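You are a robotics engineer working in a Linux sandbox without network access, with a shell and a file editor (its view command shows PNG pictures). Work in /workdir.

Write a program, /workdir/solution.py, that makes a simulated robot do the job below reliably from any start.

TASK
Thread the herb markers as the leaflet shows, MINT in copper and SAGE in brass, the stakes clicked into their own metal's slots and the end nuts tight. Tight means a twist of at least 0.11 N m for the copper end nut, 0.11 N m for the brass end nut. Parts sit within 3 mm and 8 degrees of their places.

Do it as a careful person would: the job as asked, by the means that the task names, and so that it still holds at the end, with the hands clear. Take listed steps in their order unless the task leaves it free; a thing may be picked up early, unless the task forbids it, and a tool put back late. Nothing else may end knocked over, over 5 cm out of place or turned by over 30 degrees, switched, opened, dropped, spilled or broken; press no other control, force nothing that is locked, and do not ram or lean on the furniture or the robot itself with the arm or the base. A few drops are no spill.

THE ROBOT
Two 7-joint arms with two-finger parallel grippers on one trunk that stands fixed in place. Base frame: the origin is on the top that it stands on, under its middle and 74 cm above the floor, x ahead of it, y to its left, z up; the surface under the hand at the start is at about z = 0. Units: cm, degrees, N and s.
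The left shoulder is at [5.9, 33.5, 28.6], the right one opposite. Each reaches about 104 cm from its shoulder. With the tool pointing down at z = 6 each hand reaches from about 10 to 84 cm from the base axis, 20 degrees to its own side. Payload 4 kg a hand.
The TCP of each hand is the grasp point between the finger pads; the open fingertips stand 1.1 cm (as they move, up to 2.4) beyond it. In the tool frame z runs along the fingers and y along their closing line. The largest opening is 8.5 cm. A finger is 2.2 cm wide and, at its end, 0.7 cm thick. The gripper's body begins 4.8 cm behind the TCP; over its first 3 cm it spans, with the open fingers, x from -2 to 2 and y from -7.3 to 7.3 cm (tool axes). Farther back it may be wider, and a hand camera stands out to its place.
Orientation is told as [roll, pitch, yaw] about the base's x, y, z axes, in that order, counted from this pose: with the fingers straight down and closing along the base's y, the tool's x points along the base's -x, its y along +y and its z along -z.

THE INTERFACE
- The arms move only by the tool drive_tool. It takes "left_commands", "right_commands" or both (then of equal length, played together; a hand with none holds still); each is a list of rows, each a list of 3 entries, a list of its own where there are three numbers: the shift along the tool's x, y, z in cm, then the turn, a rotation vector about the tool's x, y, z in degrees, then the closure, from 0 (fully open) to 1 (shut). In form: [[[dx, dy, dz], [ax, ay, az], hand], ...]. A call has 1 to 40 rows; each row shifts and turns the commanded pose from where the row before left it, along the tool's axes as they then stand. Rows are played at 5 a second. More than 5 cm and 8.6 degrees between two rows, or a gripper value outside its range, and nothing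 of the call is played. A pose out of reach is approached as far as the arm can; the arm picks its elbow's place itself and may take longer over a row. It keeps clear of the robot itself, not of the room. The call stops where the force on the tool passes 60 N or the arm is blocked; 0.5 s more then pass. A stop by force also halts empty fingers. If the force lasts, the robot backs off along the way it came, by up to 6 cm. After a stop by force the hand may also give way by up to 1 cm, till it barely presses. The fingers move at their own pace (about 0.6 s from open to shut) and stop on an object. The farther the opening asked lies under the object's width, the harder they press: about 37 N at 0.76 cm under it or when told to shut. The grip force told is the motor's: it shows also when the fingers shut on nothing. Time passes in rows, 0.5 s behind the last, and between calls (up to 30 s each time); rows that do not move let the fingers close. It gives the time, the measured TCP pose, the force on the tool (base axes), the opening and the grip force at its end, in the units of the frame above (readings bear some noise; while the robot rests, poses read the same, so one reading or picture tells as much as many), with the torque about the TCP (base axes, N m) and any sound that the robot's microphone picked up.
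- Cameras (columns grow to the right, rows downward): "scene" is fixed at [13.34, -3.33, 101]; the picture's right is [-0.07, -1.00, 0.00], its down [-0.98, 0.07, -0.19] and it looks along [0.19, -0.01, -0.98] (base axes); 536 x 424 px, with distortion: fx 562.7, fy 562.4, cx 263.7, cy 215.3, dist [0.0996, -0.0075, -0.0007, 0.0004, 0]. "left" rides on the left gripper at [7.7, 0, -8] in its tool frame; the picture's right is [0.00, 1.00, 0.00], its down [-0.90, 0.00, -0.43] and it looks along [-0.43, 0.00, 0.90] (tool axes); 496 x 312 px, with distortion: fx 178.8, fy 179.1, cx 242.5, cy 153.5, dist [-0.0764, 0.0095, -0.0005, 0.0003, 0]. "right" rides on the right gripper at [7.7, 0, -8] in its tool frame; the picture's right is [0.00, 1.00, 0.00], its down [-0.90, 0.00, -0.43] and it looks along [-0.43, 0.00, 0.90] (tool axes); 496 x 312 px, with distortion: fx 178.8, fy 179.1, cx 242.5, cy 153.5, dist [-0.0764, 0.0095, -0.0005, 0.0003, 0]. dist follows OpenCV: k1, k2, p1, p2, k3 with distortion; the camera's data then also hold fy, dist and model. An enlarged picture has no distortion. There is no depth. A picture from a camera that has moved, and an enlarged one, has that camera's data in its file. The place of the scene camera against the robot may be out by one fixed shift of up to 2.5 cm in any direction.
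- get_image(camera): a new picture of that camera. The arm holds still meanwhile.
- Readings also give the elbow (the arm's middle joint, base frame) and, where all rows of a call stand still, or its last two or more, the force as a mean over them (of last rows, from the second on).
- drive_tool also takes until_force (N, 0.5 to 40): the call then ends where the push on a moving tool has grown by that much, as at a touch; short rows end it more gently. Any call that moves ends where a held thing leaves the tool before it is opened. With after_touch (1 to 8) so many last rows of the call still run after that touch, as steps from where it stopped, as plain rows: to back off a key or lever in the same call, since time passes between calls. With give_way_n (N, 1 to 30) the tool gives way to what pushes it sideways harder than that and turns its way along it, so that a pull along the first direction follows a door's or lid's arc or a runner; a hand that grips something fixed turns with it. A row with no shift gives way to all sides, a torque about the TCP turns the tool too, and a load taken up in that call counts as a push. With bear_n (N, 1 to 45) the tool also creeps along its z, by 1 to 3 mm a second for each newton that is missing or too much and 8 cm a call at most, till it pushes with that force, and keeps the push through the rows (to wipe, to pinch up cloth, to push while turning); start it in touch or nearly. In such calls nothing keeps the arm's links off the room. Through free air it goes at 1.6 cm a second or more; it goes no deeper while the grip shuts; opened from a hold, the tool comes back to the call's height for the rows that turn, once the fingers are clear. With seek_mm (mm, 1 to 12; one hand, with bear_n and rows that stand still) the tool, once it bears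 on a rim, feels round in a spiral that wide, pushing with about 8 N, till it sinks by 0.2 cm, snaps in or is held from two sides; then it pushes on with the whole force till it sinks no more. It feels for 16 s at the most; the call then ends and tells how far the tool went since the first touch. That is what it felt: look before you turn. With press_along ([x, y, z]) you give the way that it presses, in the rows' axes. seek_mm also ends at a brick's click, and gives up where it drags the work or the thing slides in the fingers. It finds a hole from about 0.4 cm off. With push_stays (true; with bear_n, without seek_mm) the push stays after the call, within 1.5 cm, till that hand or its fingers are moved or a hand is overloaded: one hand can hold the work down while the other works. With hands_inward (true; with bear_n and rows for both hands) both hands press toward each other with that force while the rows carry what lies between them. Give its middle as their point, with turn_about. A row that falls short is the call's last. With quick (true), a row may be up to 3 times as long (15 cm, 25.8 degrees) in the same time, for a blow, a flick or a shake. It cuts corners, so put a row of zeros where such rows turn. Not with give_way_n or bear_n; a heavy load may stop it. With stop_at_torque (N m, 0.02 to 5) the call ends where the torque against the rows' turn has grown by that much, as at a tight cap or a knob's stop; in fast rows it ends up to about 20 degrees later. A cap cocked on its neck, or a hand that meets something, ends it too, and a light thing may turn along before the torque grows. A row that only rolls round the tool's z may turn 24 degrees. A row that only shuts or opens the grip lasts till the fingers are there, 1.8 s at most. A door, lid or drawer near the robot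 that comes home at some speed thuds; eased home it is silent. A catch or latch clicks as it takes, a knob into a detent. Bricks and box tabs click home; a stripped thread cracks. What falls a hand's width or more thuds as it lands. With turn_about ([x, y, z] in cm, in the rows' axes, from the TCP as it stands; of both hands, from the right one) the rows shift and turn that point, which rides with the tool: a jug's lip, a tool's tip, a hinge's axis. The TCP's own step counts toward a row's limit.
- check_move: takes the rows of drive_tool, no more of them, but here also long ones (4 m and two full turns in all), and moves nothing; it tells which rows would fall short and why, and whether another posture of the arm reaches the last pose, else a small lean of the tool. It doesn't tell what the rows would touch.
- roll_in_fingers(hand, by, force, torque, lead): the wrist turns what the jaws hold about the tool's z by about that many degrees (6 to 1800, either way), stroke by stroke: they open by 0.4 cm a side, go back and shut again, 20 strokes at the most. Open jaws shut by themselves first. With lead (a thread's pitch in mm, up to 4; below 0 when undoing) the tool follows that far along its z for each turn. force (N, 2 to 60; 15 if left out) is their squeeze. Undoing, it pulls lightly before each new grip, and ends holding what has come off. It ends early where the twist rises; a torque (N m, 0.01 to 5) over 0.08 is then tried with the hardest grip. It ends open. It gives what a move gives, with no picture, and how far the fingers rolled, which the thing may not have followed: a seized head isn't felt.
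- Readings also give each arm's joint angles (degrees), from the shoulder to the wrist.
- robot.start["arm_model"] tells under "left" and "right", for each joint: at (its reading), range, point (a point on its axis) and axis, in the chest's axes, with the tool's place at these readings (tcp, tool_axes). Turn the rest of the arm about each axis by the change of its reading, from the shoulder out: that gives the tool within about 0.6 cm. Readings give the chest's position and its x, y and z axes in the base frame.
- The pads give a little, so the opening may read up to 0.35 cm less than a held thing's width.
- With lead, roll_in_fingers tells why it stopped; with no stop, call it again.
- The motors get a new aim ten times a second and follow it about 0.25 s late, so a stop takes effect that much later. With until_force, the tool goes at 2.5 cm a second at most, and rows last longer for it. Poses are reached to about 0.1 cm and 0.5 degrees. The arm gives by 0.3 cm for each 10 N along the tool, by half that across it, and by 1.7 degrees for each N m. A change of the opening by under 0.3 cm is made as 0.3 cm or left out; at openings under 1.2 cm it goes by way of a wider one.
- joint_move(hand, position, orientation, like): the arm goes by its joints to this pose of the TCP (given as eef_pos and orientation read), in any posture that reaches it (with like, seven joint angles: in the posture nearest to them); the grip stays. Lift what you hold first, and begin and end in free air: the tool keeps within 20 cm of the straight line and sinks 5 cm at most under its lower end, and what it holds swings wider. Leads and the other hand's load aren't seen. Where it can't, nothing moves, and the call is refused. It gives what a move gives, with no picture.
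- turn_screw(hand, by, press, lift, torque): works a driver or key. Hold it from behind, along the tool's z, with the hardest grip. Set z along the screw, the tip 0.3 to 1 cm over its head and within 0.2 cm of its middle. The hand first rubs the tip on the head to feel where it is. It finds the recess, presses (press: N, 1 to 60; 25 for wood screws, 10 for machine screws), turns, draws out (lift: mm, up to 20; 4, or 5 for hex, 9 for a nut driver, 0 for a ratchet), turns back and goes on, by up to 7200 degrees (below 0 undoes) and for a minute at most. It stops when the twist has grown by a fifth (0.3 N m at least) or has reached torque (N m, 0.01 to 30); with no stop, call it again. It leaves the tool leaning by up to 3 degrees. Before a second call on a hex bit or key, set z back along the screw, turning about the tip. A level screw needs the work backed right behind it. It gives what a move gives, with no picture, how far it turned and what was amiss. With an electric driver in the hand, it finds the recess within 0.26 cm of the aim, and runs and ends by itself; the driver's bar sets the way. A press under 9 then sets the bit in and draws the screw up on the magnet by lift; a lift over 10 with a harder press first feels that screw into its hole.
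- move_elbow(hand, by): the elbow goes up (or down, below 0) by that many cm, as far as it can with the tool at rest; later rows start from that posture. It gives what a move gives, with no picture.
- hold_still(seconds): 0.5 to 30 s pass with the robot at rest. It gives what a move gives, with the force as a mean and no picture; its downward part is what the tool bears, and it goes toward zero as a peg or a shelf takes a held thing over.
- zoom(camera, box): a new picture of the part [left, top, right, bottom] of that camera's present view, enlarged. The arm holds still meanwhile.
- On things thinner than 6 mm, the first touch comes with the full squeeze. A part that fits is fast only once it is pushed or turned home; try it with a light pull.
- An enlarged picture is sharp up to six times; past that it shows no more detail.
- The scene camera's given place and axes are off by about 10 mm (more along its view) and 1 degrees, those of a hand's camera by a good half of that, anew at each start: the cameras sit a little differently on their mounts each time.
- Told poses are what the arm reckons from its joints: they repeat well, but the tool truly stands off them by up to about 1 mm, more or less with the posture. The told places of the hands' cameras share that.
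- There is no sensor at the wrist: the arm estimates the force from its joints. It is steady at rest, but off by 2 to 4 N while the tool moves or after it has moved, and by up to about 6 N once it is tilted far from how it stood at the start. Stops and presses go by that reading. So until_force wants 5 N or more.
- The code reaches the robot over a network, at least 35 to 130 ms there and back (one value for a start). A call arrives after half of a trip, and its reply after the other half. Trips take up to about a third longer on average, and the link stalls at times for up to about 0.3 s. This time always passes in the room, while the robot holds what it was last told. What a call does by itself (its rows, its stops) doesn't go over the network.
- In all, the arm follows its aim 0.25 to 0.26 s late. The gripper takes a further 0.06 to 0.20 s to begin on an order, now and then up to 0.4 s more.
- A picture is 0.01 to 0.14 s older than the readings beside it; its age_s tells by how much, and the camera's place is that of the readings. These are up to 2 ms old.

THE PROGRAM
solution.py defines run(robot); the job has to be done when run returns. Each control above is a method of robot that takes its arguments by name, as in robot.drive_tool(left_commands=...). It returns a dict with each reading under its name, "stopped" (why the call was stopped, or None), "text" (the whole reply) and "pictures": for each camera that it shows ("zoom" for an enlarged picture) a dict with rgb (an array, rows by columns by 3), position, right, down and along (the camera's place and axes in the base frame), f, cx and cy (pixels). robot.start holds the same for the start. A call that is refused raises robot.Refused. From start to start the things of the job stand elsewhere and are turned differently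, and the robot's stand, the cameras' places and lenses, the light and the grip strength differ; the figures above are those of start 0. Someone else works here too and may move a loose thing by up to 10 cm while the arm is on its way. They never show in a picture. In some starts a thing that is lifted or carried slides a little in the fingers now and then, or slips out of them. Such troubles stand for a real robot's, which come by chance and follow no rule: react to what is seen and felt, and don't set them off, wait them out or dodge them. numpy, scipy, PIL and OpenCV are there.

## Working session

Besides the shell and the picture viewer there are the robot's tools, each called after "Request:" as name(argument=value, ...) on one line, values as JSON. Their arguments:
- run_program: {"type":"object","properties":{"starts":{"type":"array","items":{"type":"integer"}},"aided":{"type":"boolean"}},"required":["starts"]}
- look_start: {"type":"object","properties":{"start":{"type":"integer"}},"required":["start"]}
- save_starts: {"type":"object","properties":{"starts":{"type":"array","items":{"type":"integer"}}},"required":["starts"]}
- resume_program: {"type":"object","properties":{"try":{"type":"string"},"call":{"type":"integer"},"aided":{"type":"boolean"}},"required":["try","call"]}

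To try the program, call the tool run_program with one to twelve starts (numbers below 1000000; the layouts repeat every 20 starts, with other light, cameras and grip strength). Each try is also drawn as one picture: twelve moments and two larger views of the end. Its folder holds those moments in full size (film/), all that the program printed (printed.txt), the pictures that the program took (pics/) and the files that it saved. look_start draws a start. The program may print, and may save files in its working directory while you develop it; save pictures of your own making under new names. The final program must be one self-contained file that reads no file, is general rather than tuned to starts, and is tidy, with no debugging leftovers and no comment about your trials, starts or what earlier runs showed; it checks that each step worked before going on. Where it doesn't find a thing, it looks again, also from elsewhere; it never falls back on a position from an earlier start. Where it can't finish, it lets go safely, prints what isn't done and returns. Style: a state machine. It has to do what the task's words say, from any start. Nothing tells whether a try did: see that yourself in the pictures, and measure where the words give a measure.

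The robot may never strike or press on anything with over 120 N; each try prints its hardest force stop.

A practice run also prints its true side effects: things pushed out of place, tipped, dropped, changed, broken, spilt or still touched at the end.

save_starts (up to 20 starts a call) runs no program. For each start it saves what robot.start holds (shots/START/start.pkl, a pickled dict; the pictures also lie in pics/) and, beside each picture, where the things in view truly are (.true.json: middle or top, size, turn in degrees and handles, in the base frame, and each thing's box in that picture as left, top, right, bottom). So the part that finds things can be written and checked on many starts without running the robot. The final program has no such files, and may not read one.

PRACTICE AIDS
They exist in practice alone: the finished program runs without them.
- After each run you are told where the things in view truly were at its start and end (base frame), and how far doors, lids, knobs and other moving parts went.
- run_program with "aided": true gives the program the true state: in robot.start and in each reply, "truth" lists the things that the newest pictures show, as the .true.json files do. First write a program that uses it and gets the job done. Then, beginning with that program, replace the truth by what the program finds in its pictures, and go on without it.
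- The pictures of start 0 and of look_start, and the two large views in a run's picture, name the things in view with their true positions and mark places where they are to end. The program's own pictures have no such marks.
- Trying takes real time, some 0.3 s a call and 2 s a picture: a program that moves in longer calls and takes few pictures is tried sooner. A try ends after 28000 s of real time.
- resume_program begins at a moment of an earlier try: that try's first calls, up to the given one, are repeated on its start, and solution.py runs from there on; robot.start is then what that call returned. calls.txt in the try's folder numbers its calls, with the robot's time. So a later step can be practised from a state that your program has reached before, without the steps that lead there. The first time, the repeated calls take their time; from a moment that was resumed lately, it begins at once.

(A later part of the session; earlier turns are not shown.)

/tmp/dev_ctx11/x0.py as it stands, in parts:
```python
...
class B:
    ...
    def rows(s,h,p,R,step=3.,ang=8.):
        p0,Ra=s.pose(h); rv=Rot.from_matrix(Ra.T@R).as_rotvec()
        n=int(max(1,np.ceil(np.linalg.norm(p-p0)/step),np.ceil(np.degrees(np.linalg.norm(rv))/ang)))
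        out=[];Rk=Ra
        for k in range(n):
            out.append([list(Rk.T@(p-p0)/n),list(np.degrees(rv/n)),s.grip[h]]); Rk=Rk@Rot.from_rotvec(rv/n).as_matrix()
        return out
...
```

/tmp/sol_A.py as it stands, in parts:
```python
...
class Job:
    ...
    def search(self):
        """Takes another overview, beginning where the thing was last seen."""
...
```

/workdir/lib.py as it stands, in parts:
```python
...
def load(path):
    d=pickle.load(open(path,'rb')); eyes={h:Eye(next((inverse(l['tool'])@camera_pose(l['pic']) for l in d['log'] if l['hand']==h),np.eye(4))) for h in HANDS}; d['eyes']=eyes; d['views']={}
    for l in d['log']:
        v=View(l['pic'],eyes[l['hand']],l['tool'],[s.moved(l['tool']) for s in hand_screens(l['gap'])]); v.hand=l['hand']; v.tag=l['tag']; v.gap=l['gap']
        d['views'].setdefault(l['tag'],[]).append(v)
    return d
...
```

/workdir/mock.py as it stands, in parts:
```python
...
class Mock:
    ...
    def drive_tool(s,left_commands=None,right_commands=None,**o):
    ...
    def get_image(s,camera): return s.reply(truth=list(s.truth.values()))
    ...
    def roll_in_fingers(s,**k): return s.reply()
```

```bash
cd /workdir; cat > t79.py <<'E'
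import glob,re,pickle,numpy as np,os
np.set_printoptions(precision=2,suppress=True,linewidth=200)
def joints(run):
    out={}
    try:
        f=open(run+'/stream.pkl','rb')
        while True:
            l=pickle.load(f)
            if 'tighten' in l['tag']: out[l['n']]=l['joints']
    except Exception as e: pass
    return out
for run in sorted(glob.glob('runs/02[1-9]_*')):
    if not os.path.exists(run+'/trace.txt'): continue
    L=open(run+'/trace.txt').read().split('\n'); J=None
    for i,l in enumerate(L):
        if l.startswith('== TIGHTEN'):
            J=J or joints(run); rows=[]; prev=None; z=None
            for m in L[i+1:]:
                if m.startswith('=='): break
                a=re.match(r'\s+#(\d+) zoom',m)
                if a: z=int(a[1])
                a=re.search(r'#(\d+) t=(\d+) (\w+) (\w+) .*-> \[([^\]]*)\] z\[([^\]]*)\] yaw (-?\d+)',m)
                if not a: continue
                p=np.array(a[5].split(),float)
                if a[3]=='roll_in_fingers':
                    if not rows: p0=prev
                    rows.append((np.linalg.norm((p-p0)[:2]),p[2]-prev[2]))
                prev=p; hand=a[4]
            if rows: print(run[5:],hand[0],p0[:2],np.round(J.get(z,np.zeros(7))).astype(int),' '.join(f'{a:.2f}/{b:+.2f}' for a,b in rows))
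E
python3 t79.py
```

```text
021_start0 r [34.24 -6.31] [  7  22 -49 100  18  66 -61] 0.04/-0.15 0.03/-0.07 0.03/-0.10
021_start20 r [34.29 -6.21] [  7  22 -50 100  18  66 -62] 0.10/-0.12 0.09/-0.12 0.11/-0.14
021_start20 r [43.21 -6.09] [ 12  28 -37  88  17  70 -81] 0.05/-0.25 0.05/-0.18 0.10/-0.16
021_start24 r [ 34.09 -11.92] [ -8  18 -57 107  17  64 -85] 0.02/-0.16 0.04/-0.21 0.03/-0.09
021_start24 r [25.42 -9.47] [-14  21 -82 113  23  65 -78] 0.24/-0.49 0.25/-0.15 0.31/-0.02 0.30/+0.03
021_start29 r [24.62 -0.68] [ 20  20 -53 103  18  65 -78] 0.07/-0.10 0.09/-0.18 0.06/-0.14
021_start29 r [33.15 -3.63] [ 13  23 -47  98  18  67 -65] 0.07/-0.13 0.03/-0.16 0.05/-0.22
021_start8 r [25.13  8.54] [ 40  28 -39  88  18  70 -82] 0.06/-0.07 0.06/-0.16 0.02/+0.05
021_start8 r [33.57  6.4 ] [ 32  31 -37  83  20  72 -71] 0.20/-0.08 0.32/-0.16 0.33/-0.09
022_start0 r [34.34 -6.25] [  6  22 -50 101  18  66 -61] 0.06/-0.11 0.02/-0.06 0.07/-0.09 0.06/-0.07
022_start0 r [43.35 -6.15] [ 12  28 -37  88  18  70 -81] 0.04/-0.11 0.14/-0.13 0.07/-0.17 0.10/-0.09
022_start21 r [ 27.07 -10.73] [-14  15 -73 113  17  63 -66] 0.13/-0.19 0.06/-0.02 0.14/-0.11 0.06/-0.14
022_start21 r [28.18 -1.74] [ 16  22 -52 102  18  66 -73] 0.12/-0.18 0.06/-0.05 0.08/-0.05 0.15/-0.10
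022_start22 r [26.83 -2.44] [ 16  20 -53 104  18  65 -74] 0.02/-0.16 0.04/-0.04 0.07/-0.10 0.10/+0.02
022_start22 r [20.43 -8.85] [-13  12 -82 117  14  62 -75] 0.08/-0.32 0.09/-0.17 0.07/-0.14 0.12/-0.15
022_start24 r [ 34.13 -11.88] [ -8  18 -57 106  17  64 -86] 0.04/-0.19 0.08/-0.12 0.09/-0.12 0.05/-0.17
022_start24 r [25.4  -9.49] [-11  14 -72 114  15  62 -68] 0.01/-0.28 0.04/-0.09 0.06/-0.17 0.03/-0.10
022_start25 r [22.39  1.61] [ 29  21 -48 101  17  66 -82] 0.06/-0.09 0.10/-0.07 0.09/-0.05 0.04/-0.13
022_start25 r [27.95 -5.5 ] [  4  20 -60 106  19  65 -72] 0.06/-0.10 0.06/+0.01 0.07/-0.10 0.05/-0.06
022_start26 r [35.76 -2.94] [ 17  24 -41  94  17  68 -62] 0.06/-0.04 0.05/-0.13 0.06/-0.16 0.05/+0.00
022_start26 r [ 34.63 -11.84] [ -8  19 -57 106  17  64 -85] 0.13/-0.13 0.02/-0.08 0.03/-0.22 0.05/-0.03
022_start43 r [27.5  -3.42] [ 13  19 -52 104  16  65 -71] 0.10/-0.18 0.12/-0.05 0.16/-0.15 0.14/-0.04
022_start43 r [32.93  3.93] [ 30  28 -36  88  17  70 -69] 0.09/-0.11 0.07/-0.11 0.05/-0.12 0.04/-0.10
022_start47 r [43.47  2.46] [ 25  35 -33  76  19  75 -88] 0.09/-0.08 0.12/-0.09 0.13/-0.15 0.14/-0.10
022_start47 r [35.21 -1.22] [ 19  25 -41  93  18  68 -64] 0.12/-0.10 0.08/-0.13 0.09/-0.18 0.11/-0.18
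022_start49 r [24.56 -0.64] [ 20  20 -53 103  18  65 -79] 0.09/-0.07 0.06/-0.07 0.07/-0.08 0.12/-0.10
022_start49 r [33.15 -3.57] [ 13  23 -48  99  18  66 -66] 0.02/-0.08 0.08/-0.12 0.03/-0.17 0.04/-0.17
028_start81 r [ 28.44 -10.61] [-10  15 -66 112  15  63 -62] 0.05/-0.12 0.08/-0.08 0.06/-0.17 0.05/-0.13
028_start81 r [28.71 -1.53] [ 16  22 -51 101  19  66 -73] 0.08/-0.11 0.11/-0.14 0.08/-0.05 0.07/-0.14
028_start83 r [28.79 -3.56] [ 12  20 -52 103  17  65 -70] 0.08/-0.14 0.08/-0.14 0.07/-0.10 0.10/-0.07
028_start83 r [33.5   4.07] [ 30  28 -36  87  17  70 -69] 0.05/-0.10 0.04/-0.09 0.06/-0.12 0.09/-0.08
028_start84 r [ 34.18 -12.  ] [ -8  18 -57 106  17  64 -85] 0.09/-0.10 0.14/+0.01 0.09/+0.06 0.05/-0.10
028_start84 r [25.38 -9.42] [-11  15 -73 113  16  63 -69] 0.04/-0.30 0.04/-0.04 0.10/+0.02 0.01/-0.10
029_start100 r [34.24 -6.29] [  7  21 -48 101  17  66 -61] 0.03/-0.15 0.04/-0.16 0.05/-0.15 0.01/-0.04
029_start100 r [43.3  -6.18] [ 12  28 -37  88  18  70 -82] 0.03/-0.15 0.05/-0.10 0.06/-0.11 0.04/+0.03
029_start102 r [26.76 -2.27] [ 16  20 -53 103  17  65 -74] 0.01/-0.05 0.03/+0.02 0.05/-0.05 0.03/-0.16
029_start102 r [20.19 -8.44] [-11  12 -80 116  14  62 -76] 0.09/-0.20 0.09/-0.13 0.05/-0.15 0.11/-0.23
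029_start104 r [ 34.06 -12.  ] [ -8  18 -57 107  17  64 -85] 0.01/-0.07 0.04/-0.06 0.06/+0.05 0.06/-0.09
029_start104 r [25.33 -9.64] [-13  16 -76 114  18  63 -71] 0.03/-0.27 0.08/-0.11 0.04/-0.05 0.04/-0.14
029_start106 r [35.74 -2.9 ] [ 16  24 -41  95  17  67 -62] 0.02/-0.04 0.01/-0.14 0.07/-0.08 0.02/-0.09
029_start107 l [43.5   2.54] [ 10  35 -49  82  27  75  89] 0.14/-0.01 0.19/-0.10 0.13/-0.12 0.23/-0.07
029_start107 l [35.21 -1.17] [ 15  33 -55  89  27  73  76] 0.07/-0.05 0.11/-0.15 0.02/-0.02 0.09/+0.02
```

```bash
cd /workdir; cat dev/g_shapes.py | sed -n 1,62p; cat > probe_roll2.py <<'E'
import numpy as np
from scipy.spatial.transform import Rotation as R
DOWN=np.diag([-1.,1,-1])
def run(robot):
    s=dict(robot.start)
    hand=min(('left','right'),key=lambda h:s[h+'_eef_pos'][2]); cl=1-3.4/8.5
    def tool(r): return R.from_euler('xyz',r[hand+'_orientation'],degrees=True).as_matrix()@DOWN, np.array(r[hand+'_eef_pos'])
    def show(tag,r,look=True):
        t=(robot.get_image(camera='scene').get('truth') or []) if look else []
        print(tag,r['time_s'],r[hand+'_eef_pos'],r[hand+'_orientation'],'gap',r[hand+'_finger_gap'],'J',r[hand+'_joint angles'],r.get('fingers rolled'),r.get('strokes'),r['stopped'],
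              [(x['name'][:3],x['centre'],x.get('yaw')) for x in t if x['name'].startswith(('threading','red','copper end')) and 'centre' in x])
    def glide(r,A,p):
        B,q=tool(r); tw=R.from_matrix(B.T@A).as_rotvec(); n=int(np.clip(np.ceil(np.degrees(np.linalg.norm(tw))/6),1,40))
        axes=B@R.from_rotvec(np.outer(np.arange(n)/n,tw)).as_matrix()
        return robot.drive_tool(**{hand+'_commands':[[((p-q)@a/n).tolist(),np.degrees(tw/n).tolist(),cl] for a in axes]})
    show('start',s)
    A,p=tool(s); A=A@R.from_euler('z',-120,degrees=True).as_matrix()
    r=s
    for i in range(20):
        r=glide(r,A,p); show(' back',r,False)
        r=robot.roll_in_fingers(hand=hand,by=120,force=15,torque=0.17,lead=0.8)
        show('roll',r,i%4==0 or bool(r['stopped']))
        if r['stopped']: break
E
cp probe_roll2.py solution.py
```

```text
# ---------------------------------------------------------------- the things of the kit

WORDS = {"copper": "MINT", "brass": "SAGE"}
JIG_TOP, SLOT_OFFSET = 7.4, 4.5
BLADE, COLLAR, ROD_TIP = 6.2, 1.2, 10.4
COLLAR_WIDTH, ROD_WIDTH = 1.8, 0.48


def jig_shape():
    """The top of the jig; x runs along the slots."""
    edges = [rectangle(7.985, 3.18, step=0.53)]
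    for side, half in itertools.product((1, -1), ((1.977, 1.576), (0.77, 0.2))):
        edges.append(rectangle(*half, middle=(side * SLOT_OFFSET, 0), step=0.23))
    return Shape(edges)


def stake_shape():
    """From the collar's underside, z runs up the rod and x across the blade."""
    width, thick = 0.69, 0.11
    out, end = turn(Y, np.linspace(90, 270, 11)) @ Z, (width - BLADE) * Z
    edges = [ring(0.89, COLLAR - 0.12, (1, 0), (0.7, 0.7)), ring(0.78, COLLAR, (0, 1))]
    for face in (Y, -Y):
        edges += [crease(width * side + thick * face - 0.1 * Z, width * side + thick * face + end, face, side, 0.37)
                  for side in (X, -X)]
        edges.append(np.hstack([end + thick * face + width * out, np.cross(Y, out), np.tile(face, (len(out), 1)), out]))
    collar, arc = [(0.6, 0), (0.78, 0), (0.86, 0.03), (0.89, 0.13), (0.89, 0.45)], np.radians([0, 25, 50, 75, 89])
    skins = [lathe(collar + [(0.89, 0.75), (0.89, COLLAR - 0.12)]),
             lathe([(0.24, z) for z in np.linspace(COLLAR + 0.5, ROD_TIP - 0.5, 18)]),
             lathe(np.column_stack([0.25 * np.cos(arc), ROD_TIP - 0.25 + 0.25 * np.sin(arc)]), 8),
             np.array([np.hstack([end + y * Y + width * out, out]) for y in np.linspace(-0.07, 0.07, 8)])]
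    return Shape(edges, skins, [Block.between((-0.6, -0.6, 0.08), (0.6, 0.6, 1.0))])


def cube_shape(holes):
    edges = [ring(0.31, side * 0.9, (0, side), count=12) for side in holes]
    for a, b in itertools.combinations(np.vstack([np.eye(3), -np.eye(3)]), 2):
        if a @ b == 0:
            along = 0.8 * np.cross(a, b)
            edges.append(crease(0.88 * (a + b) - along, 0.88 * (a + b) + along, a, b, 0.22))
    return Shape(edges)


def glass_shape():
    heights = np.linspace(-1, 1, 7)
    edges = [edge for side in (1, -1) for edge in (ring(0.715, side * 0.62, (0, side), (0.87, 0.5 * side), 24),
                                                   ring(0.3, side * 0.62, (0, side), count=14))]
    return Shape(edges, [lathe(np.column_stack([0.925 - 0.16 * heights ** 2, 0.62 * heights]))])


def nut_shape():
    arc = np.radians(np.linspace(20, 88, 7))
    skins = [lathe([(0.81, z) for z in np.linspace(-0.9, 0.24, 7)]),
             lathe(np.column_stack([0.77 * np.cos(arc), 0.28 + 0.645 * np.sin(arc)]))]
    edges = [ring(0.82, -0.9, (0, -1), (1, 0), 24), ring(0.81, 0.24, (1, 0), (0.6, 0.8), 24),
             ring(0.26, -0.9, (0, -1), count=12)]
    return Shape(edges, skins, [Block.between((-0.55, -0.55, -0.8), (0.55, 0.55, 0.55))])


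JIG, STAKE, GLASS, NUT = jig_shape(), stake_shape(), glass_shape(), nut_shape()
CUBE, PLAIN_CUBE = cube_shape((1, -1)), cube_shape(())
```

Request:
resume_program(try="runs/031_start19", call=509, aided=true)

```text
start 19: the program ran to its end; ended at 1145 s after 38 calls; force stops 0; side effects: none; picture: runs/034_start19/film.png
truly, at the start (base frame, cm): threading jig middle [28.4, -12.0, 3.7], turned 6.0 degrees; round glass bead middle [26.8, -43.8, 1.4], turned 140.0 degrees; teal letter bead middle [37.2, 7.5, 0.9], turned -62.0 degrees; pink letter bead middle [22.9, 4.7, 1.7], turned -157.0 degrees; yellow letter bead middle [19.0, 1.1, 0.9], turned 65.0 degrees; red letter bead middle [25.5, 18.8, 1.7], turned -16.0 degrees; round glass bead middle [16.0, -31.8, 0.6], turned -115.0 degrees; blue letter bead middle [35.3, 1.4, 1.3], turned 48.0 degrees; green letter bead middle [27.7, 13.3, 1.7], turned -164.0 degrees; orange letter bead middle [38.2, 13.0, 0.9], turned 152.0 degrees; purple letter bead middle [26.5, 25.8, 0.9], turned 89.0 degrees; copper marker stake middle [28.0, -28.5, 2.8], turned -90.0 degrees; copper end nut middle [38.4, -45.9, 0.9], turned -107.0 degrees; brass marker stake middle [28.0, -34.0, 2.8], turned -90.0 degrees; brass end nut middle [17.0, -43.7, 1.7], turned -6.0 degrees; leaflet middle [52.3, -2.4, 13.3], turned -94.0 degrees
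truly, at the end (base frame, cm): threading jig middle [28.4, -12.1, 3.7], turned 7.0 degrees; round glass bead middle [23.9, -12.7, 9.2], turned 133.0 degrees; teal letter bead middle [23.9, -12.6, 10.7], turned -82.0 degrees; pink letter bead middle [23.9, -12.6, 12.5], turned -173.0 degrees; yellow letter bead middle [23.9, -12.5, 14.3], turned 97.0 degrees; red letter bead middle [23.9, -12.5, 16.1], turned 6.0 degrees; round glass bead middle [32.8, -11.6, 9.2], turned -162.0 degrees; blue letter bead middle [32.9, -11.6, 10.7], turned 10.0 degrees; green letter bead middle [32.9, -11.5, 12.5], turned -172.0 degrees; orange letter bead middle [32.8, -11.5, 14.3], turned 7.0 degrees; purple letter bead middle [32.8, -11.5, 16.1], turned 8.0 degrees; copper marker stake middle [23.9, -12.6, 9.5], turned 7.0 degrees; copper end nut middle [23.9, -12.6, 17.9], turned 171.0 degrees; brass marker stake middle [32.8, -11.6, 9.5], turned 7.0 degrees; brass end nut middle [17.0, -43.7, 1.7], turned -6.0 degrees; grey letter bead middle [32.4, 5.7, 1.7], turned -80.0 degrees
l 1034.4 [23.97, -12.56, 20.05] [0.1, -0.1, -180.0] gap 2.56 J [24.0, 4.8, -25.8, 124.2, 2.6, 51.7, -51.4] 120.0 2 None []
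 back 1039.2 [23.98, -12.57, 20.02] [-0.1, -0.3, -60.0] gap 3.44 J [15.1, 5.7, -35.9, 123.9, 4.5, 51.8, 66.3] None None None []
roll 1047.2 [23.93, -12.56, 20.07] [0.2, -0.1, 179.9] gap 2.56 J [25.2, 4.7, -24.7, 124.2, 2.5, 51.8, -51.6] 120.0 2 None [('thr', [28.4, -12.1, 3.7], 7.0), ('red', [23.9, -12.5, 16.1], 8.0), ('cop', [23.9, -12.6, 18.1], -84.0)]
 back 1052.0 [24.0, -12.62, 19.81] [-0.2, 0.2, -59.9] gap 3.37 J [15.6, 5.8, -34.8, 124.2, 3.9, 51.2, 67.4] None None None []
roll 1060.2 [23.9, -12.58, 19.79] [0.0, -0.2, -179.8] gap 2.48 J [25.9, 4.9, -23.9, 124.6, 2.3, 51.0, -50.9] 120.0 2 None []
 back 1064.9 [23.93, -12.57, 19.96] [-0.1, -0.1, -60.1] gap 3.4 J [16.6, 5.5, -34.1, 124.1, 4.0, 51.5, 66.7] None None None []
roll 1073.0 [23.94, -12.57, 19.92] [0.1, -0.1, -180.0] gap 2.56 J [26.4, 4.8, -23.4, 124.4, 2.4, 51.4, -51.3] 120.0 2 None []
 back 1077.8 [23.93, -12.58, 19.99] [-0.4, 0.0, -60.0] gap 3.44 J [17.1, 5.6, -33.4, 123.9, 3.7, 51.8, 67.3] None None None []
roll 1085.5 [23.95, -12.56, 19.94] [0.1, -0.2, 180.0] gap 2.56 J [27.0, 4.8, -22.8, 124.3, 2.3, 51.5, -51.2] 120.0 2 None []
 back 1090.3 [23.92, -12.54, 19.91] [-0.2, 0.0, -60.1] gap 3.37 J [17.8, 5.6, -32.8, 124.1, 3.7, 51.5, 67.1] None None None []
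roll 1098.1 [23.96, -12.57, 19.86] [0.5, -0.2, 179.7] gap 2.48 J [27.7, 5.1, -22.4, 124.2, 2.6, 51.7, -51.9] 120.0 2 None [('thr', [28.4, -12.1, 3.7], 7.0), ('red', [24.0, -12.5, 16.1], 8.0), ('cop', [23.9, -12.6, 18.0], 157.0)]
 back 1102.9 [23.94, -12.59, 19.89] [-0.2, 0.2, -59.7] gap 3.4 J [18.1, 5.4, -32.1, 124.2, 3.4, 51.3, 68.0] None None None []
roll 1110.8 [23.92, -12.58, 19.86] [-0.3, -0.1, -179.8] gap 2.56 J [27.3, 4.6, -22.1, 124.7, 1.9, 51.0, -50.3] 120.0 2 None []
 back 1115.3 [23.92, -12.58, 19.9] [-0.4, -0.1, -59.9] gap 3.44 J [18.5, 5.6, -32.0, 124.0, 3.7, 51.7, 67.4] None None None []
roll 1123.4 [23.94, -12.58, 19.87] [0.1, -0.3, 179.9] gap 2.56 J [27.8, 4.8, -21.8, 124.4, 2.0, 51.4, -50.9] 120.0 2 None []
 back 1128.3 [23.93, -12.64, 19.91] [-0.2, -0.4, -59.8] gap 3.37 J [19.2, 5.5, -31.6, 124.1, 4.0, 51.7, 67.0] None None None []
roll 1145.0 [23.94, -12.54, 19.88] [0.0, -0.4, -121.3] gap 2.48 J [24.3, 5.2, -26.0, 124.2, 3.0, 51.6, 6.7] 101.0 3 the twist at the wrist rose to the torque asked for [('thr', [28.4, -12.1, 3.7], 7.0), ('red', [23.9, -12.5, 16.1], 6.0), ('cop', [23.9, -12.6, 17.9], 171.0)]
```

```bash
cd /workdir; cp /tmp/sol_A.py solution.py; cat runs/034_start19/printed.txt | cut -c1-260
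```

```text
start 933.4 [23.93, -12.5, 19.96] [0.1, -0.2, -180.0] gap 3.4 J [-17.6, 21.2, -82.4, 123.3, 25.2, 56.6, -78.8] None None None [('thr', [28.4, -12.1, 3.7], 7.0), ('red', [23.9, -12.5, 16.1], 9.0), ('cop', [23.9, -12.6, 18.3], -93.0)]
 back 938.0 [23.9, -12.49, 19.98] [0.0, 0.3, -59.9] gap 3.4 J [-10.4, 53.0, -108.2, 123.6, 49.8, 82.5, 3.4] None None None []
roll 946.1 [24.02, -12.57, 19.97] [-0.1, -0.2, -180.0] gap 2.48 J [-6.0, 9.7, -60.0, 123.6, 10.4, 52.1, -60.2] 120.0 2 None [('thr', [28.4, -12.1, 3.7], 7.0), ('red', [23.9, -12.5, 16.1], 9.0), ('cop', [23.9, -12.6, 18.3], 155.0)]
 back 950.9 [23.85, -12.55, 19.98] [0.0, 0.1, -60.1] gap 3.4 J [-17.9, 31.6, -92.7, 123.6, 35.9, 63.1, 26.5] None None None []
roll 958.7 [23.97, -12.55, 19.96] [0.3, 0.2, 179.9] gap 2.56 J [5.9, 7.1, -46.5, 123.8, 7.0, 51.7, -56.6] 120.0 2 None []
 back 963.5 [23.94, -12.57, 20.01] [-0.2, 0.2, -60.0] gap 3.44 J [-14.4, 14.5, -72.9, 123.4, 17.0, 53.6, 51.8] None None None []
roll 971.4 [23.93, -12.57, 19.97] [0.0, -0.4, -179.9] gap 2.56 J [13.7, 5.9, -36.9, 124.0, 4.1, 51.6, -52.9] 120.0 2 None []
 back 976.0 [23.97, -12.56, 19.94] [0.0, 0.0, -59.9] gap 3.37 J [1.4, 7.7, -51.3, 123.8, 7.7, 51.6, 62.9] None None None []
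roll 983.9 [23.94, -12.59, 19.89] [-0.1, -0.4, 179.8] gap 2.48 J [16.1, 5.7, -34.3, 124.1, 3.7, 51.4, -52.8] 120.0 2 None []
 back 988.6 [23.97, -12.58, 19.89] [0.0, -0.2, -59.7] gap 3.4 J [9.8, 6.4, -41.9, 124.1, 5.7, 51.3, 65.2] None None None []
roll 996.8 [23.94, -12.58, 19.85] [0.3, 0.0, 180.0] gap 2.56 J [22.0, 5.3, -28.6, 124.3, 3.5, 51.3, -52.7] 120.0 2 None [('thr', [28.4, -12.1, 3.7], 7.0), ('red', [23.9, -12.5, 16.1], 8.0), ('cop', [23.9, -12.6, 18.2], 34.0)]
 back 1001.6 [23.98, -12.56, 20.1] [-0.1, 0.1, -60.3] gap 3.44 J [11.5, 5.9, -39.4, 123.8, 4.5, 51.8, 66.2] None None None []
roll 1009.4 [23.94, -12.57, 20.07] [-0.1, -0.3, -179.9] gap 2.56 J [22.2, 4.9, -27.6, 124.1, 2.5, 51.7, -51.1] 120.0 2 None []
 back 1014.0 [23.94, -12.55, 19.87] [-0.1, -0.3, -60.4] gap 3.37 J [12.9, 6.1, -38.5, 124.1, 5.1, 51.4, 65.1] None None None []
roll 1021.8 [23.96, -12.55, 19.83] [0.2, -0.4, 179.5] gap 2.48 J [23.8, 5.3, -26.2, 124.2, 2.8, 51.5, -52.0] 120.0 2 None []
 back 1026.5 [23.91, -12.57, 19.99] [-0.1, -0.2, -59.9] gap 3.4 J [14.0, 5.8, -37.1, 124.0, 4.6, 51.6, 66.3] None None None []
roll 1034.4 [23.97, -12.56, 20.05] [0.1, -0.1, -180.0] gap 2.56 J [24.0, 4.8, -25.8, 124.2, 2.6, 51.7, -51.4] 120.0 2 None []
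 back 1039.2 [23.98, -12.57, 20.02] [-0.1, -0.3, -60.0] gap 3.44 J [15.1, 5.7, -35.9, 123.9, 4.5, 51.8, 66.3] None None None []
roll 1047.2 [23.93, -12.56, 20.07] [0.2, -0.1, 179.9] gap 2.56 J [25.2, 4.7, -24.7, 124.2, 2.5, 51.8, -51.6] 120.0 2 None [('thr', [28.4, -12.1, 3.7], 7.0), ('red', [23.9, -12.5, 16.1], 8.0), ('cop', [23.9, -12.6, 18.1], -84.0)]
 back 1052.0 [24.0, -12.62, 19.81] [-0.2, 0.2, -59.9] gap 3.37 J [15.6, 5.8, -34.8, 124.2, 3.9, 51.2, 67.4] None None None []
roll 1060.2 [23.9, -12.58, 19.79] [0.0, -0.2, -179.8] gap 2.48 J [25.9, 4.9, -23.9, 124.6, 2.3, 51.0, -50.9] 120.0 2 None []
 back 1064.9 [23.93, -12.57, 19.96] [-0.1, -0.1, -60.1] gap 3.4 J [16.6, 5.5, -34.1, 124.1, 4.0, 51.5, 66.7] None None None []
roll 1073.0 [23.94, -12.57, 19.92] [0.1, -0.1, -180.0] gap 2.56 J [26.4, 4.8, -23.4, 124.4, 2.4, 51.4, -51.3] 120.0 2 None []
 back 1077.8 [23.93, -12.58, 19.99] [-0.4, 0.0, -60.0] gap 3.44 J [17.1, 5.6, -33.4, 123.9, 3.7, 51.8, 67.3] None None None []
roll 1085.5 [23.95, -12.56, 19.94] [0.1, -0.2, 180.0] gap 2.56 J [27.0, 4.8, -22.8, 124.3, 2.3, 51.5, -51.2] 120.0 2 None []
 back 1090.3 [23.92, -12.54, 19.91] [-0.2, 0.0, -60.1] gap 3.37 J [17.8, 5.6, -32.8, 124.1, 3.7, 51.5, 67.1] None None None []
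roll 1098.1 [23.96, -12.57, 19.86] [0.5, -0.2, 179.7] gap 2.48 J [27.7, 5.1, -22.4, 124.2, 2.6, 51.7, -51.9] 120.0 2 None [('thr', [28.4, -12.1, 3.7], 7.0), ('red', [24.0, -12.5, 16.1], 8.0), ('cop', [23.9, -12.6, 18.0], 157.0)]
 back 1102.9 [23.94, -12.59, 19.89] [-0.2, 0.2, -59.7] gap 3.4 J [18.1, 5.4, -32.1, 124.2, 3.4, 51.3, 68.0] None None None []
roll 1110.8 [23.92, -12.58, 19.86] [-0.3, -0.1, -179.8] gap 2.56 J [27.3, 4.6, -22.1, 124.7, 1.9, 51.0, -50.3] 120.0 2 None []
 back 1115.3 [23.92, -12.58, 19.9] [-0.4, -0.1, -59.9] gap 3.44 J [18.5, 5.6, -32.0, 124.0, 3.7, 51.7, 67.4] None None None []
roll 1123.4 [23.94, -12.58, 19.87] [0.1, -0.3, 179.9] gap 2.56 J [27.8, 4.8, -21.8, 124.4, 2.0, 51.4, -50.9] 120.0 2 None []
 back 1128.3 [23.93, -12.64, 19.91] [-0.2, -0.4, -59.8] gap 3.37 J [19.2, 5.5, -31.6, 124.1, 4.0, 51.7, 67.0] None None None []
roll 1145.0 [23.94, -12.54, 19.88] [0.0, -0.4, -121.3] gap 2.48 J [24.3, 5.2, -26.0, 124.2, 3.0, 51.6, 6.7] 101.0 3 the twist at the wrist rose to the torque asked for [('thr', [28.4, -12.1, 3.7], 7.0), ('red', [23.9, -12.5, 16.1], 6.0), ('cop', [23.9, -12.6, 
```

```bash
cd /workdir; cat ed.py; grep -h "roll_in_fingers" runs/02[1-9]*/trace.txt | grep -c "torque asked"; grep -h "roll_in_fingers" runs/02[1-9]*/trace.txt | sed 's/.*F\[[^]]*\]//' | sed 's/[0-9.]\+/N/g' | sort | uniq -c; grep -c "^== TIGHTEN" runs/02[1-9]*/trace.txt | awk -F: '{s+=$2} END {print s}'; cat dev/k_bench.py
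```

```text
def edit(name,*pairs):
    p=f'/workdir/dev/{name}.py'; s=open(p).read()
    for a,b in zip(pairs[::2],pairs[1::2]):
        assert s.count(a)==1,(name,s.count(a),a[:80]); s=s.replace(a,b)
    open(p,'w').write(s)
def between(name,a,b,new):
    p=f'/workdir/dev/{name}.py'; s=open(p).read(); i=s.index(a); j=s.index(b,i) if b else len(s)
    open(p,'w').write(s[:i]+new+s[j:])
42
    112  fingers rolled: N | strokes: N
     40  fingers rolled: N | strokes: N | stopped: the twist at the wrist rose to the torque asked for
      6  head pan, tilt: [-N, N] | fingers rolled: N | strokes: N
      2  head pan, tilt: [-N, N] | fingers rolled: N | strokes: N | stopped: the twist at the wrist rose to the torque asked for
42


# ---------------------------------------------------------------- what is known of the bench

WORKSPACE = [TABLE, Block.between((-50, 55, 0), (100, 90, 150))]
UNKNOWN = Block.between((10, -70, 0), (70, 70, 20))


class Spot:
    """Something bead-sized. Its kind and pose are known once it has been looked at closely."""

    def __init__(self, place, tint, contrast=1.0):
        self.place, self.tint, self.faintness = place, tint, max(1 - contrast / 0.3, 0)
        self.kind = self.frame = None
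        self.looks, self.grasps = [], []

    def doubt(self, kind):
        """How unlikely it is that a closer look will show this kind of part."""
        return kind.unlike(self.tint) + 1.5 * self.faintness + 1.2 * len(self.looks) + 2.0 * (self.kind is not None)

    def block(self):
        if self.kind is None:
            return Block(pose(place=self.place), (0, 0, 0), 1.35)
        if self.kind.letter:
            return Block(self.frame, (0.8, 0.8, 0.8), 0.25)
        return Block(self.frame, (0, 0, self.kind.half - 0.5), self.kind.radius + 0.15)


class Bench:
    """The things on the table; it tells the rig what is in the way of its arms and cameras."""

    def __init__(self, rig):
        self.rig, self.jig, self.leaflet, self.back_wall, self.cloths = rig, None, [], [], []
        self.boards, self.stakes, self.stacks, self.spots = {}, {}, {}, []
        rig.things = {"workspace": WORKSPACE, "unknown": [UNKNOWN]}

    def seat(self, metal):
        return self.jig @ pose(place=(SLOT_OFFSET if metal == "copper" else -SLOT_OFFSET, 0, 0))

    def stack_height(self, metal):
        return COLLAR + sum(2 * kind.half for kind in self.stacks[metal])

    def board_blocks(self, spare=0.0):
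        return [Block.between((-x - spare, -y - spare, -5), (x + spare, y + spare, 0), self.boards[side])
                for side, (x, y) in BOARD_HALVES.items()]

    def publish(self):
        rails = [Block.between((x - 0.7, -1.3, 0), (x + 0.7, 8.7, 1.9), self.boards["right"]) for x in (4.5, -5.0)]
        jig = [Block.between((-8.15, -3.35, -JIG_TOP), (8.15, 3.35, 0), self.jig),
               Block.between((-9, -4.7, -JIG_TOP), (9, 4.7, 0.6 - JIG_TOP), self.jig)]
        things = {"workspace": WORKSPACE + self.back_wall, "boards": self.board_blocks(0.25), "rails": rails,
                  "jig": jig, "leaflet": self.leaflet, "cloths": self.cloths}
        things.update({spot: [spot.block()] for spot in self.spots})
        for metal, frame in self.stakes.items():
            things[metal] = [Block.between((-0.7, -0.1, -BLADE), (0.7, 0.1, 0), frame, 0.2),
                             Block.between((0, 0, 0), (0, 0, ROD_TIP), frame, 0.45),
                             Block(frame @ pose(place=Z * COLLAR / 2), (0, 0, 0), 1.2)]
        for metal in self.stacks:
            things[metal] = [Block.between((0, 0, 0), (0, 0, ROD_TIP - 0.2), self.seat(metal), 0.3),
                             Block.between((-1, -1, 0), (1, 1, self.stack_height(metal)), self.seat(metal))]
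        self.rig.things = things
        self.rig.screens = [Block.between((-7.9, -3.1, -JIG_TOP), (7.9, 3.1, -0.15), self.jig), *self.leaflet,
                            *(block for metal in self.stacks for block in things[metal])]

    def edge_distance(self, points):
        """How far points lie outside the nearer board, seen from above."""
        flat = np.asarray(points) * (1, 1, 0) - 2.5 * Z
        return np.min([block.distance(flat) for block in self.board_blocks()], axis=0)

    def floors(self, point):
        """The heights of what a part at this place may lie on."""
        if point[2] > JIG_TOP:
            return [JIG_TOP]
        outside = self.edge_distance(point)
        return [0.0] if outside > 1.7 else [BOARD_TOP] if outside < -0.6 else [0.0, BOARD_TOP]

    # --- taking in pictures

    def find_fixtures(self, overviews, wide_views):
        jig, share = find_level(JIG, overviews, (8, -35), (60, 35), JIG_TOP, np.arange(0, 180, 3))
        if share < 0.65:
            raise Setback("the jig is not to be seen")
        self.jig = copper_first(jig, overviews)
        if not self.find_surroundings(overviews, wide_views):
            raise Setback("a board or the leaflet is not to be seen")

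    def find_surroundings(self, overviews, wide_views):
        """Finds the boards, the leaflet and the cloths; tells whether they were to be seen."""
        boards = {side: find_board(side, overviews) for side in HANDS}
        leaflet, contrast = find_leaflet(wide_views)
        if min(share for _, share in boards.values()) < 0.6 or contrast < 0.08:
            return False
        self.boards = {side: frame for side, (frame, _) in boards.items()}
        self.leaflet = [Block.between((0, -21, 0), (20, 21, 30.6), leaflet, 0.5)]
        self.back_wall = [Block.between((leaflet[0, 3] + 18, -150, 0), (150, 150, 150))]
        self.publish()
        self.cloths = [Heaps(overviews + wide_views, self.rig.screens + self.board_blocks())]
        self.publish()
        return True

    def track_jig(self, view):
        """Follows the jig in a new picture; gives how far a corner of it has moved."""
        jig, share = fit(JIG, self.jig, [view], (0.3, 0.3, 0.001, 0.001, 0.001, 1), (0.25, 0.12, 0.06, 0.04))
        if share < JIG_MATCH:
            middle = self.jig[:2, 3]
            jig, share = find_level(JIG, [view], middle - 22, middle + 22, JIG_TOP, np.arange(0, 180, 3))
            if share < 0.5:
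                return None
            jig = copper_first(jig, [view])
        moved = np.linalg.norm(carry(jig, JIG_CORNERS) - carry(self.jig, JIG_CORNERS), axis=1).max()
        self.jig = jig
        self.publish()
        return moved

    def track_boards(self, view):
        for side, (x, y) in BOARD_HALVES.items():
            if view.shows(carry(self.boards[side], grid((-x, 0, x), (-y, 0, y), [0]))).mean() > 0.7:
                frame, share = find_board(side, [view])
                if share > 0.7:
                    self.boards[side] = frame

    def note_stake(self, metal, frame):
        """Takes down where a loose stake lies; with no pose, its place is not known any more."""
        self.stakes.pop(metal, None)
        if frame is not None:
            self.stakes[metal] = frame
        self.publish()

    def take_in(self, view, middle, stake_height):
        """Brings the loose things up to date from an overview round a place."""
        low, high = np.maximum(middle[:2] - 32, LOW), np.minimum(middle[:2] + 32, HIGH)
        for metal in (metal for metal in WORDS if metal not in self.stacks):
            known, found = self.stakes.get(metal), stake_in(view, metal, low, high, stake_height)
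            if known is None:
                self.note_stake(metal, found)
            elif found is None:
                self.note_stake(metal, None if view.shows(carry(known, STAKE_LINE)).all() else known)
            elif np.abs(carry(found, STAKE_ENDS) - carry(known, STAKE_ENDS)).max() > 2:
                self.note_stake(metal, found)
        solid = self.rig.blocks(but=("workspace", "boards", *self.spots))
        fresh = []
        for place, colour, contrast in spots_in(view, low, high, 1.6):
            floor = max(self.floors(place))
            place = place + (view.place - place) * (floor + 1.2 - place[2]) / (view.place[2] - place[2]) - 0.3 * Z
            if min(block.distance(place + 0.6 * Z) for block in solid) > 0.45:
                fresh.append(Spot(place, tint_of(colour), contrast))
        for place, colour, _ in spots_in(view, self.jig[:2, 3] - 12, self.jig[:2, 3] + 12, JIG_TOP + 0.9):
            x, y, _ = np.abs(carry(inverse(self.jig), place))
            if x < 7.5 and y < 2.8 and np.hypot(x - SLOT_OFFSET, y) > 1.7:
                fresh.append(Spot(place, tint_of(colour), 0.0))
        kept = []
        for spot in self.spots:
            twins = [new for new in fresh if np.linalg.norm(new.place - spot.place) < 1.3]
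            slanted = angle_between(view.place - spot.place, Z) > 24
            if twins and np.linalg.norm(twins[0].tint - spot.tint) < 0.25:
                fresh = [new for new in fresh if new not in twins]
                spot.faintness = min(spot.faintness, twins[0].faintness)
                kept.append(spot)
            elif not view.shows(spot.place + grid((-2, 0, 2), (-2, 0, 2), [0])).all():
                kept.append(spot)
            elif slanted and np.linalg.norm(tint_at([view], spot.place + 0.3 * Z) - spot.tint) < 0.3:
                kept.append(spot)
        lying = [block for metal in self.stakes for block in self.rig.things[metal]]
        self.spots = [spot for spot in kept + fresh if all(block.distance(spot.place + Z) > 1.5 for block in lying)]
        self.publish()

    def likeliest(self, kind, patience):
        """The spot to try for a kind of part; with more patience, less likely ones are looked at, and more often."""
        known = [spot for spot in self.spots if spot.kind is kind]
        if known:
            return min(known, key=lambda spot: len(spot.grasps))
        open_spots = [spot for spot in self.spots if spot.doubt(kind) < 2.3 + patience]
        return min(open_spots, key=lambda spot: spot.doubt(kind), default=None)

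    def identify(self, spot, views):
        floors = self.floors(spot.place)
        found = recognise(views, spot.place, spot.tint, floors)
        solid = [block for name in ("jig", *self.stacks) for block in self.rig.things[name]]
        if found and min(block.distance(found[1][:3, 3]) for block in solid) > 0.45:
            spot.kind, frame, level = found
            depth = spot.kind.depth(frame[2, :3])
            if level:
                frame[2, 3] = min(floors, key=lambda floor: abs(floor + depth - frame[2, 3] - 0.1)) + depth
            spot.frame, spot.place = spot.kind.righted(frame, Z), frame[:3, 3]
            self.spots = [other for other in self.spots
                          if other is spot or np.linalg.norm(other.place - spot.place) > 2.0]
            self.publish()

    def add(self, spot):
        self.spots.append(spot)
        self.publish()

    def remove(self, spot):
        self.spots = [other for other in self.spots if other is not spot]
        self.publish()

    def free_places(self, near):
        """Places where a part can be put down and picked up again from straight above, with their costs."""
        places = grid(np.arange(14, 50, 2.0), np.arange(-42, 43, 2.0), [0.0])
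        outside = self.edge_distance(places)
        places[outside < 0, 2] = BOARD_TOP
        room = np.min([block.distance(places + Z) for block in self.rig.blocks(but=("workspace", "boards"))], axis=0)
        from_jig = self.rig.things["jig"][0].distance(places + Z)
        from_arms = np.minimum(*(np.linalg.norm((places - self.rig.arms[h].shoulder)[:, :2], axis=1) for h in HANDS))
        costs = np.linalg.norm((places - near)[:, :2], axis=1) / 25
        costs += np.maximum(5 - room, 0) / 2 + np.maximum(9 - from_jig, 0) / 3
        costs += np.maximum(3.5 - np.abs(outside), 0) / 2 + np.maximum(14 - TRUNK[1].distance(places + Z), 0) / 4
        costs[(room < 2.6) | (np.abs(outside) < 2.2) | (from_arms < 28)] = np.inf
        chosen = []
        while len(chosen) < 24 and np.isfinite(costs.min()):
            chosen.append((costs.min(), places[costs.argmin()]))
            costs[np.linalg.norm(places - chosen[-1][1], axis=1) < 4.5] = np.inf
        return chosen
```

```bash
cd /workdir; cat runs/031_start18/printed.txt; ls runs/031_start18/pics | head -30; cat dev/i_survey.py; cat dev/h_calib.py
```

```text
SURVEY: the jig is not to be seen
SURVEY: the jig is not to be seen
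PICK_PART: the A bead is not where it was
000_left.json
000_left.png
000_right.json
000_right.png
000_scene.json
000_scene.png
004_zoom.json
004_zoom.png
005_left.json
005_left.png
009_zoom.json
009_zoom.png
010_right.json
010_right.png
014_zoom.json
014_zoom.png
015_left.json
015_left.png
018_zoom.json
018_zoom.png
019_left.json
019_left.png
023_zoom.json
023_zoom.png
024_right.json
024_right.png
028_zoom.json
028_zoom.png
031_zoom.json
031_zoom.png


# ---------------------------------------------------------------- surveying the table

LOW, HIGH = np.array([4.0, -62.0]), np.array([62.0, 56.0])
BOARD_TOP, RIM = 0.8, 0.55
BOARD_HALVES = {"left": (9.0, 11.0), "right": (11.0, 10.0)}


def find_level(shape, views, low, high, height, yaws):
    """The level pose of a flat outline that fits best in any of the views, and how well it fits."""
    found = []
    for view in views:
        guess = search_plane(shape, [view], low, high, height, turn(Z, yaws), 0.17)[0]
        frame, share = fit(shape, guess, [view], (1, 1, 0.4, 0.01, 0.01, 3), (0.3, 0.2, 0.2))
        found.append((pose(frame[:3, :3], (*frame[:2, 3], height)),
                      share * view.shows(carry(frame, shape.edges[:, :3])).mean()))
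    return max(found, key=lambda pair: pair[1])


def find_board(side, views):
    half_x, half_y = BOARD_HALVES[side]
    shape = Shape([rectangle(half_x - inset, half_y - inset, step=0.8) for inset in (0, RIM)])
    low, high = ((5, -5), (60, 55)) if side == "left" else ((5, -55), (60, 5))
    return find_level(shape, views, low, high, BOARD_TOP, np.arange(-12, 12.1, 1))


def find_leaflet(views):
    """The leaflet's frame: the middle of its foot, with z up its sloping face. It is whiter than what borders it."""
    foot, up = np.linspace(-20.3, 20.3, 16), np.linspace(1, 9, 6)
    inside = np.vstack([grid([0], foot, [0.5]), grid([0], (-20.6, 20.6), up)])
    outside = np.vstack([grid([-0.35], foot, [-0.6]), grid([0], (-21.7, 21.7), up)])
    places = grid(np.arange(25, 66, 0.5), np.arange(-25, 25.1, 0.75), [0.0])
    best = (-np.inf, None)
    whiteness = [np.dstack([light.min(axis=2), 1.5 * (light[..., 2] - light[..., 0])])
                 for light in (np.log(view.smooth + 8) for view in views)]
    for yaw in np.arange(-8, 8.1, 2):
        rotation = turn(Z, yaw) @ turn(Y, 30)
        inner, outer = (places[:, None] + points @ rotation.T for points in (inside, outside))
        scores = sum((np.clip((view.colours(inner, white) - view.colours(outer, white)).min(axis=-1), -0.1, 0.25)
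                      * view.shows(inner)).mean(axis=1) for view, white in zip(views, whiteness)) / len(views)
        best = max(best, (scores.max(), pose(rotation, places[scores.argmax()])), key=lambda pair: pair[0])
    return best[::-1]


def chroma(rgb):
    return (rgb + 4) / (rgb + 4).sum(axis=-1, keepdims=True)


class Heaps:
    """Crumpled cloths: large patches unlike the table in colour, taken to rise from their edges."""

    CELL, SLOPE, TOP = 0.5, 1.2, 11.0

    def __init__(self, views, known):
        votes = 0
        self.corner = HIGH + 12
        for view in views:
            above = from_above(view, LOW - 12, self.corner, 0.0, self.CELL)
            free = above.seen & ~np.any([block.hides(view.place, above.plane) for block in known], axis=0)
            colour = chroma(above.rgb)
            odd = np.linalg.norm(colour - np.median(colour[free], axis=0), axis=-1) > 0.13
            votes = votes + free * np.where(odd, 1.0, -1.0)
        cloth = ndimage.binary_opening(ndimage.binary_closing(votes > 0, iterations=1), np.ones((7, 7)))
        cloth = ndimage.distance_transform_edt(ndimage.distance_transform_edt(~cloth) <= 4) > 4
        cloth[0, 0] = True
        self.outside = self.CELL * (ndimage.distance_transform_edt(~cloth) - ndimage.distance_transform_edt(cloth))

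    def distance(self, points):
        cells = np.clip(np.round((self.corner - points[..., :2]) / self.CELL), 0, np.array(self.outside.shape) - 1)
        outside = self.outside[tuple(np.moveaxis(cells.astype(int), -1, 0))]
        heights = points[..., 2]
        return np.maximum((self.SLOPE * outside + heights - 1.5) / np.hypot(self.SLOPE, 1), heights - self.TOP)


def spots_in(view, low, high, height, cell=0.15):
    """Places, colours and contrasts of bead-sized patches that stand out from what lies round them."""
    above = from_above(view, low, high, height, cell)
    light = np.log(cv2.GaussianBlur(above.rgb, (0, 0), 0.1 / cell) + 10)
    mean = light.mean(axis=2, keepdims=True)
    features = np.concatenate([2.0 * (light - mean), 0.8 * mean], axis=2)
    inner, reach = cv2.GaussianBlur(features, (0, 0), 0.25 / cell), int(2.1 / cell)
    wide = np.pad(inner, ((reach, reach), (reach, reach), (0, 0)), mode="edge")
    rows, columns = inner.shape[:2]
    offsets = np.round(reach * (1 + turn(Z, np.arange(0, 360, 7.5)) @ X)[:, :2]).astype(int)
    unlike = np.min([((inner - wide[v:v + rows, u:u + columns]) ** 2).sum(axis=2) for u, v in offsets], axis=0)
    contrast = cv2.GaussianBlur(np.sqrt(unlike), (0, 0), 0.5 / cell)
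    contrast *= ndimage.binary_erosion(above.seen, iterations=int(1 / cell))
    peaks = (contrast == ndimage.maximum_filter(contrast, int(2.4 / cell))) & (contrast > 0.12)
    disc = grid(*[np.arange(-4, 5)] * 2)
    disc = disc[np.abs(np.hypot(*disc.T) - 3.5) < 1] * 0.15 / cell
    return [(above.plane[v, u], np.median(sample(above.rgb, (disc + (u, v))[None])[0], axis=0), contrast[v, u])
            for v, u in np.argwhere(peaks)]


# ---------------------------------------------------------------- calibrating a camera on the jig

JIG_CORNERS = grid((-8, 8), (-3.2, 3.2), [0.0])
JIG_MATCH = 0.6


def settle_eye(views, jig):
    """Finds where a hand's camera truly sits from views of the jig; gives the jig's pose, or None if they disagree."""
    seen = []
    for view in views:
        yaws = heading(jig[:3, 0]) + np.arange(-3, 3.1, 1.5)
        seeds = [search_plane(JIG, [view], jig[:2, 3] - 11, jig[:2, 3] + 11, height, turn(Z, yaws), 0.12)[0]
                 for height in JIG_TOP + np.linspace(-1.4, 1.4, 5)]
        frame, share = best_fit(JIG, seeds, [view], (1, 1, 1, 2, 2, 3), (0.3, 0.2, 0.1, 0.05))
        if share > 0.72:
            seen.append((view.told, inverse(view.frame) @ frame))

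    def moved(state):
        return jig @ pose(turn(Z, state[8]), (*state[6:8], 0))

    def misses(state):
        offs = np.array([inverse(moved(state)) @ told @ nudge(state[:6]) @ local for told, local in seen])
        turns = Rotation.from_matrix(offs[:, :3, :3]).as_rotvec(degrees=True) - (*state[9:], 0)
        return np.concatenate([offs[:, :3, 3].ravel() / 0.06, turns.ravel() / 0.3, state[9:] / 0.3])

    if len(seen) < 4:
        return None
    found = optimize.least_squares(misses, np.zeros(11), loss="soft_l1", f_scale=2.0)
    if np.sqrt(np.mean(found.fun ** 2)) > 1.6:
        return None
    views[0].eye.error = nudge(found.x[:6])
    return moved(found.x)


def yellowness(colours):
    """Where a metal's colours lie between red (0) and yellow (1)."""
    red, green, blue = colours[colours.max(axis=1) <= max(250, np.percentile(colours.max(axis=1), 20))].T
    return float(np.median((green - blue) / np.maximum(red - blue, 5)))


def copper_first(jig, views):
    """The jig's frame with x toward the copper plate."""
    plate = grid(SLOT_OFFSET + np.linspace(-1.6, 1.6, 6), (-1.3, -1.1, 1.1, 1.3), [0.0])
    return min((jig, jig @ pose(turn(Z, 180))),
               key=lambda frame: yellowness(np.vstack([view.colours(carry(frame, plate)) for view in views])))
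```

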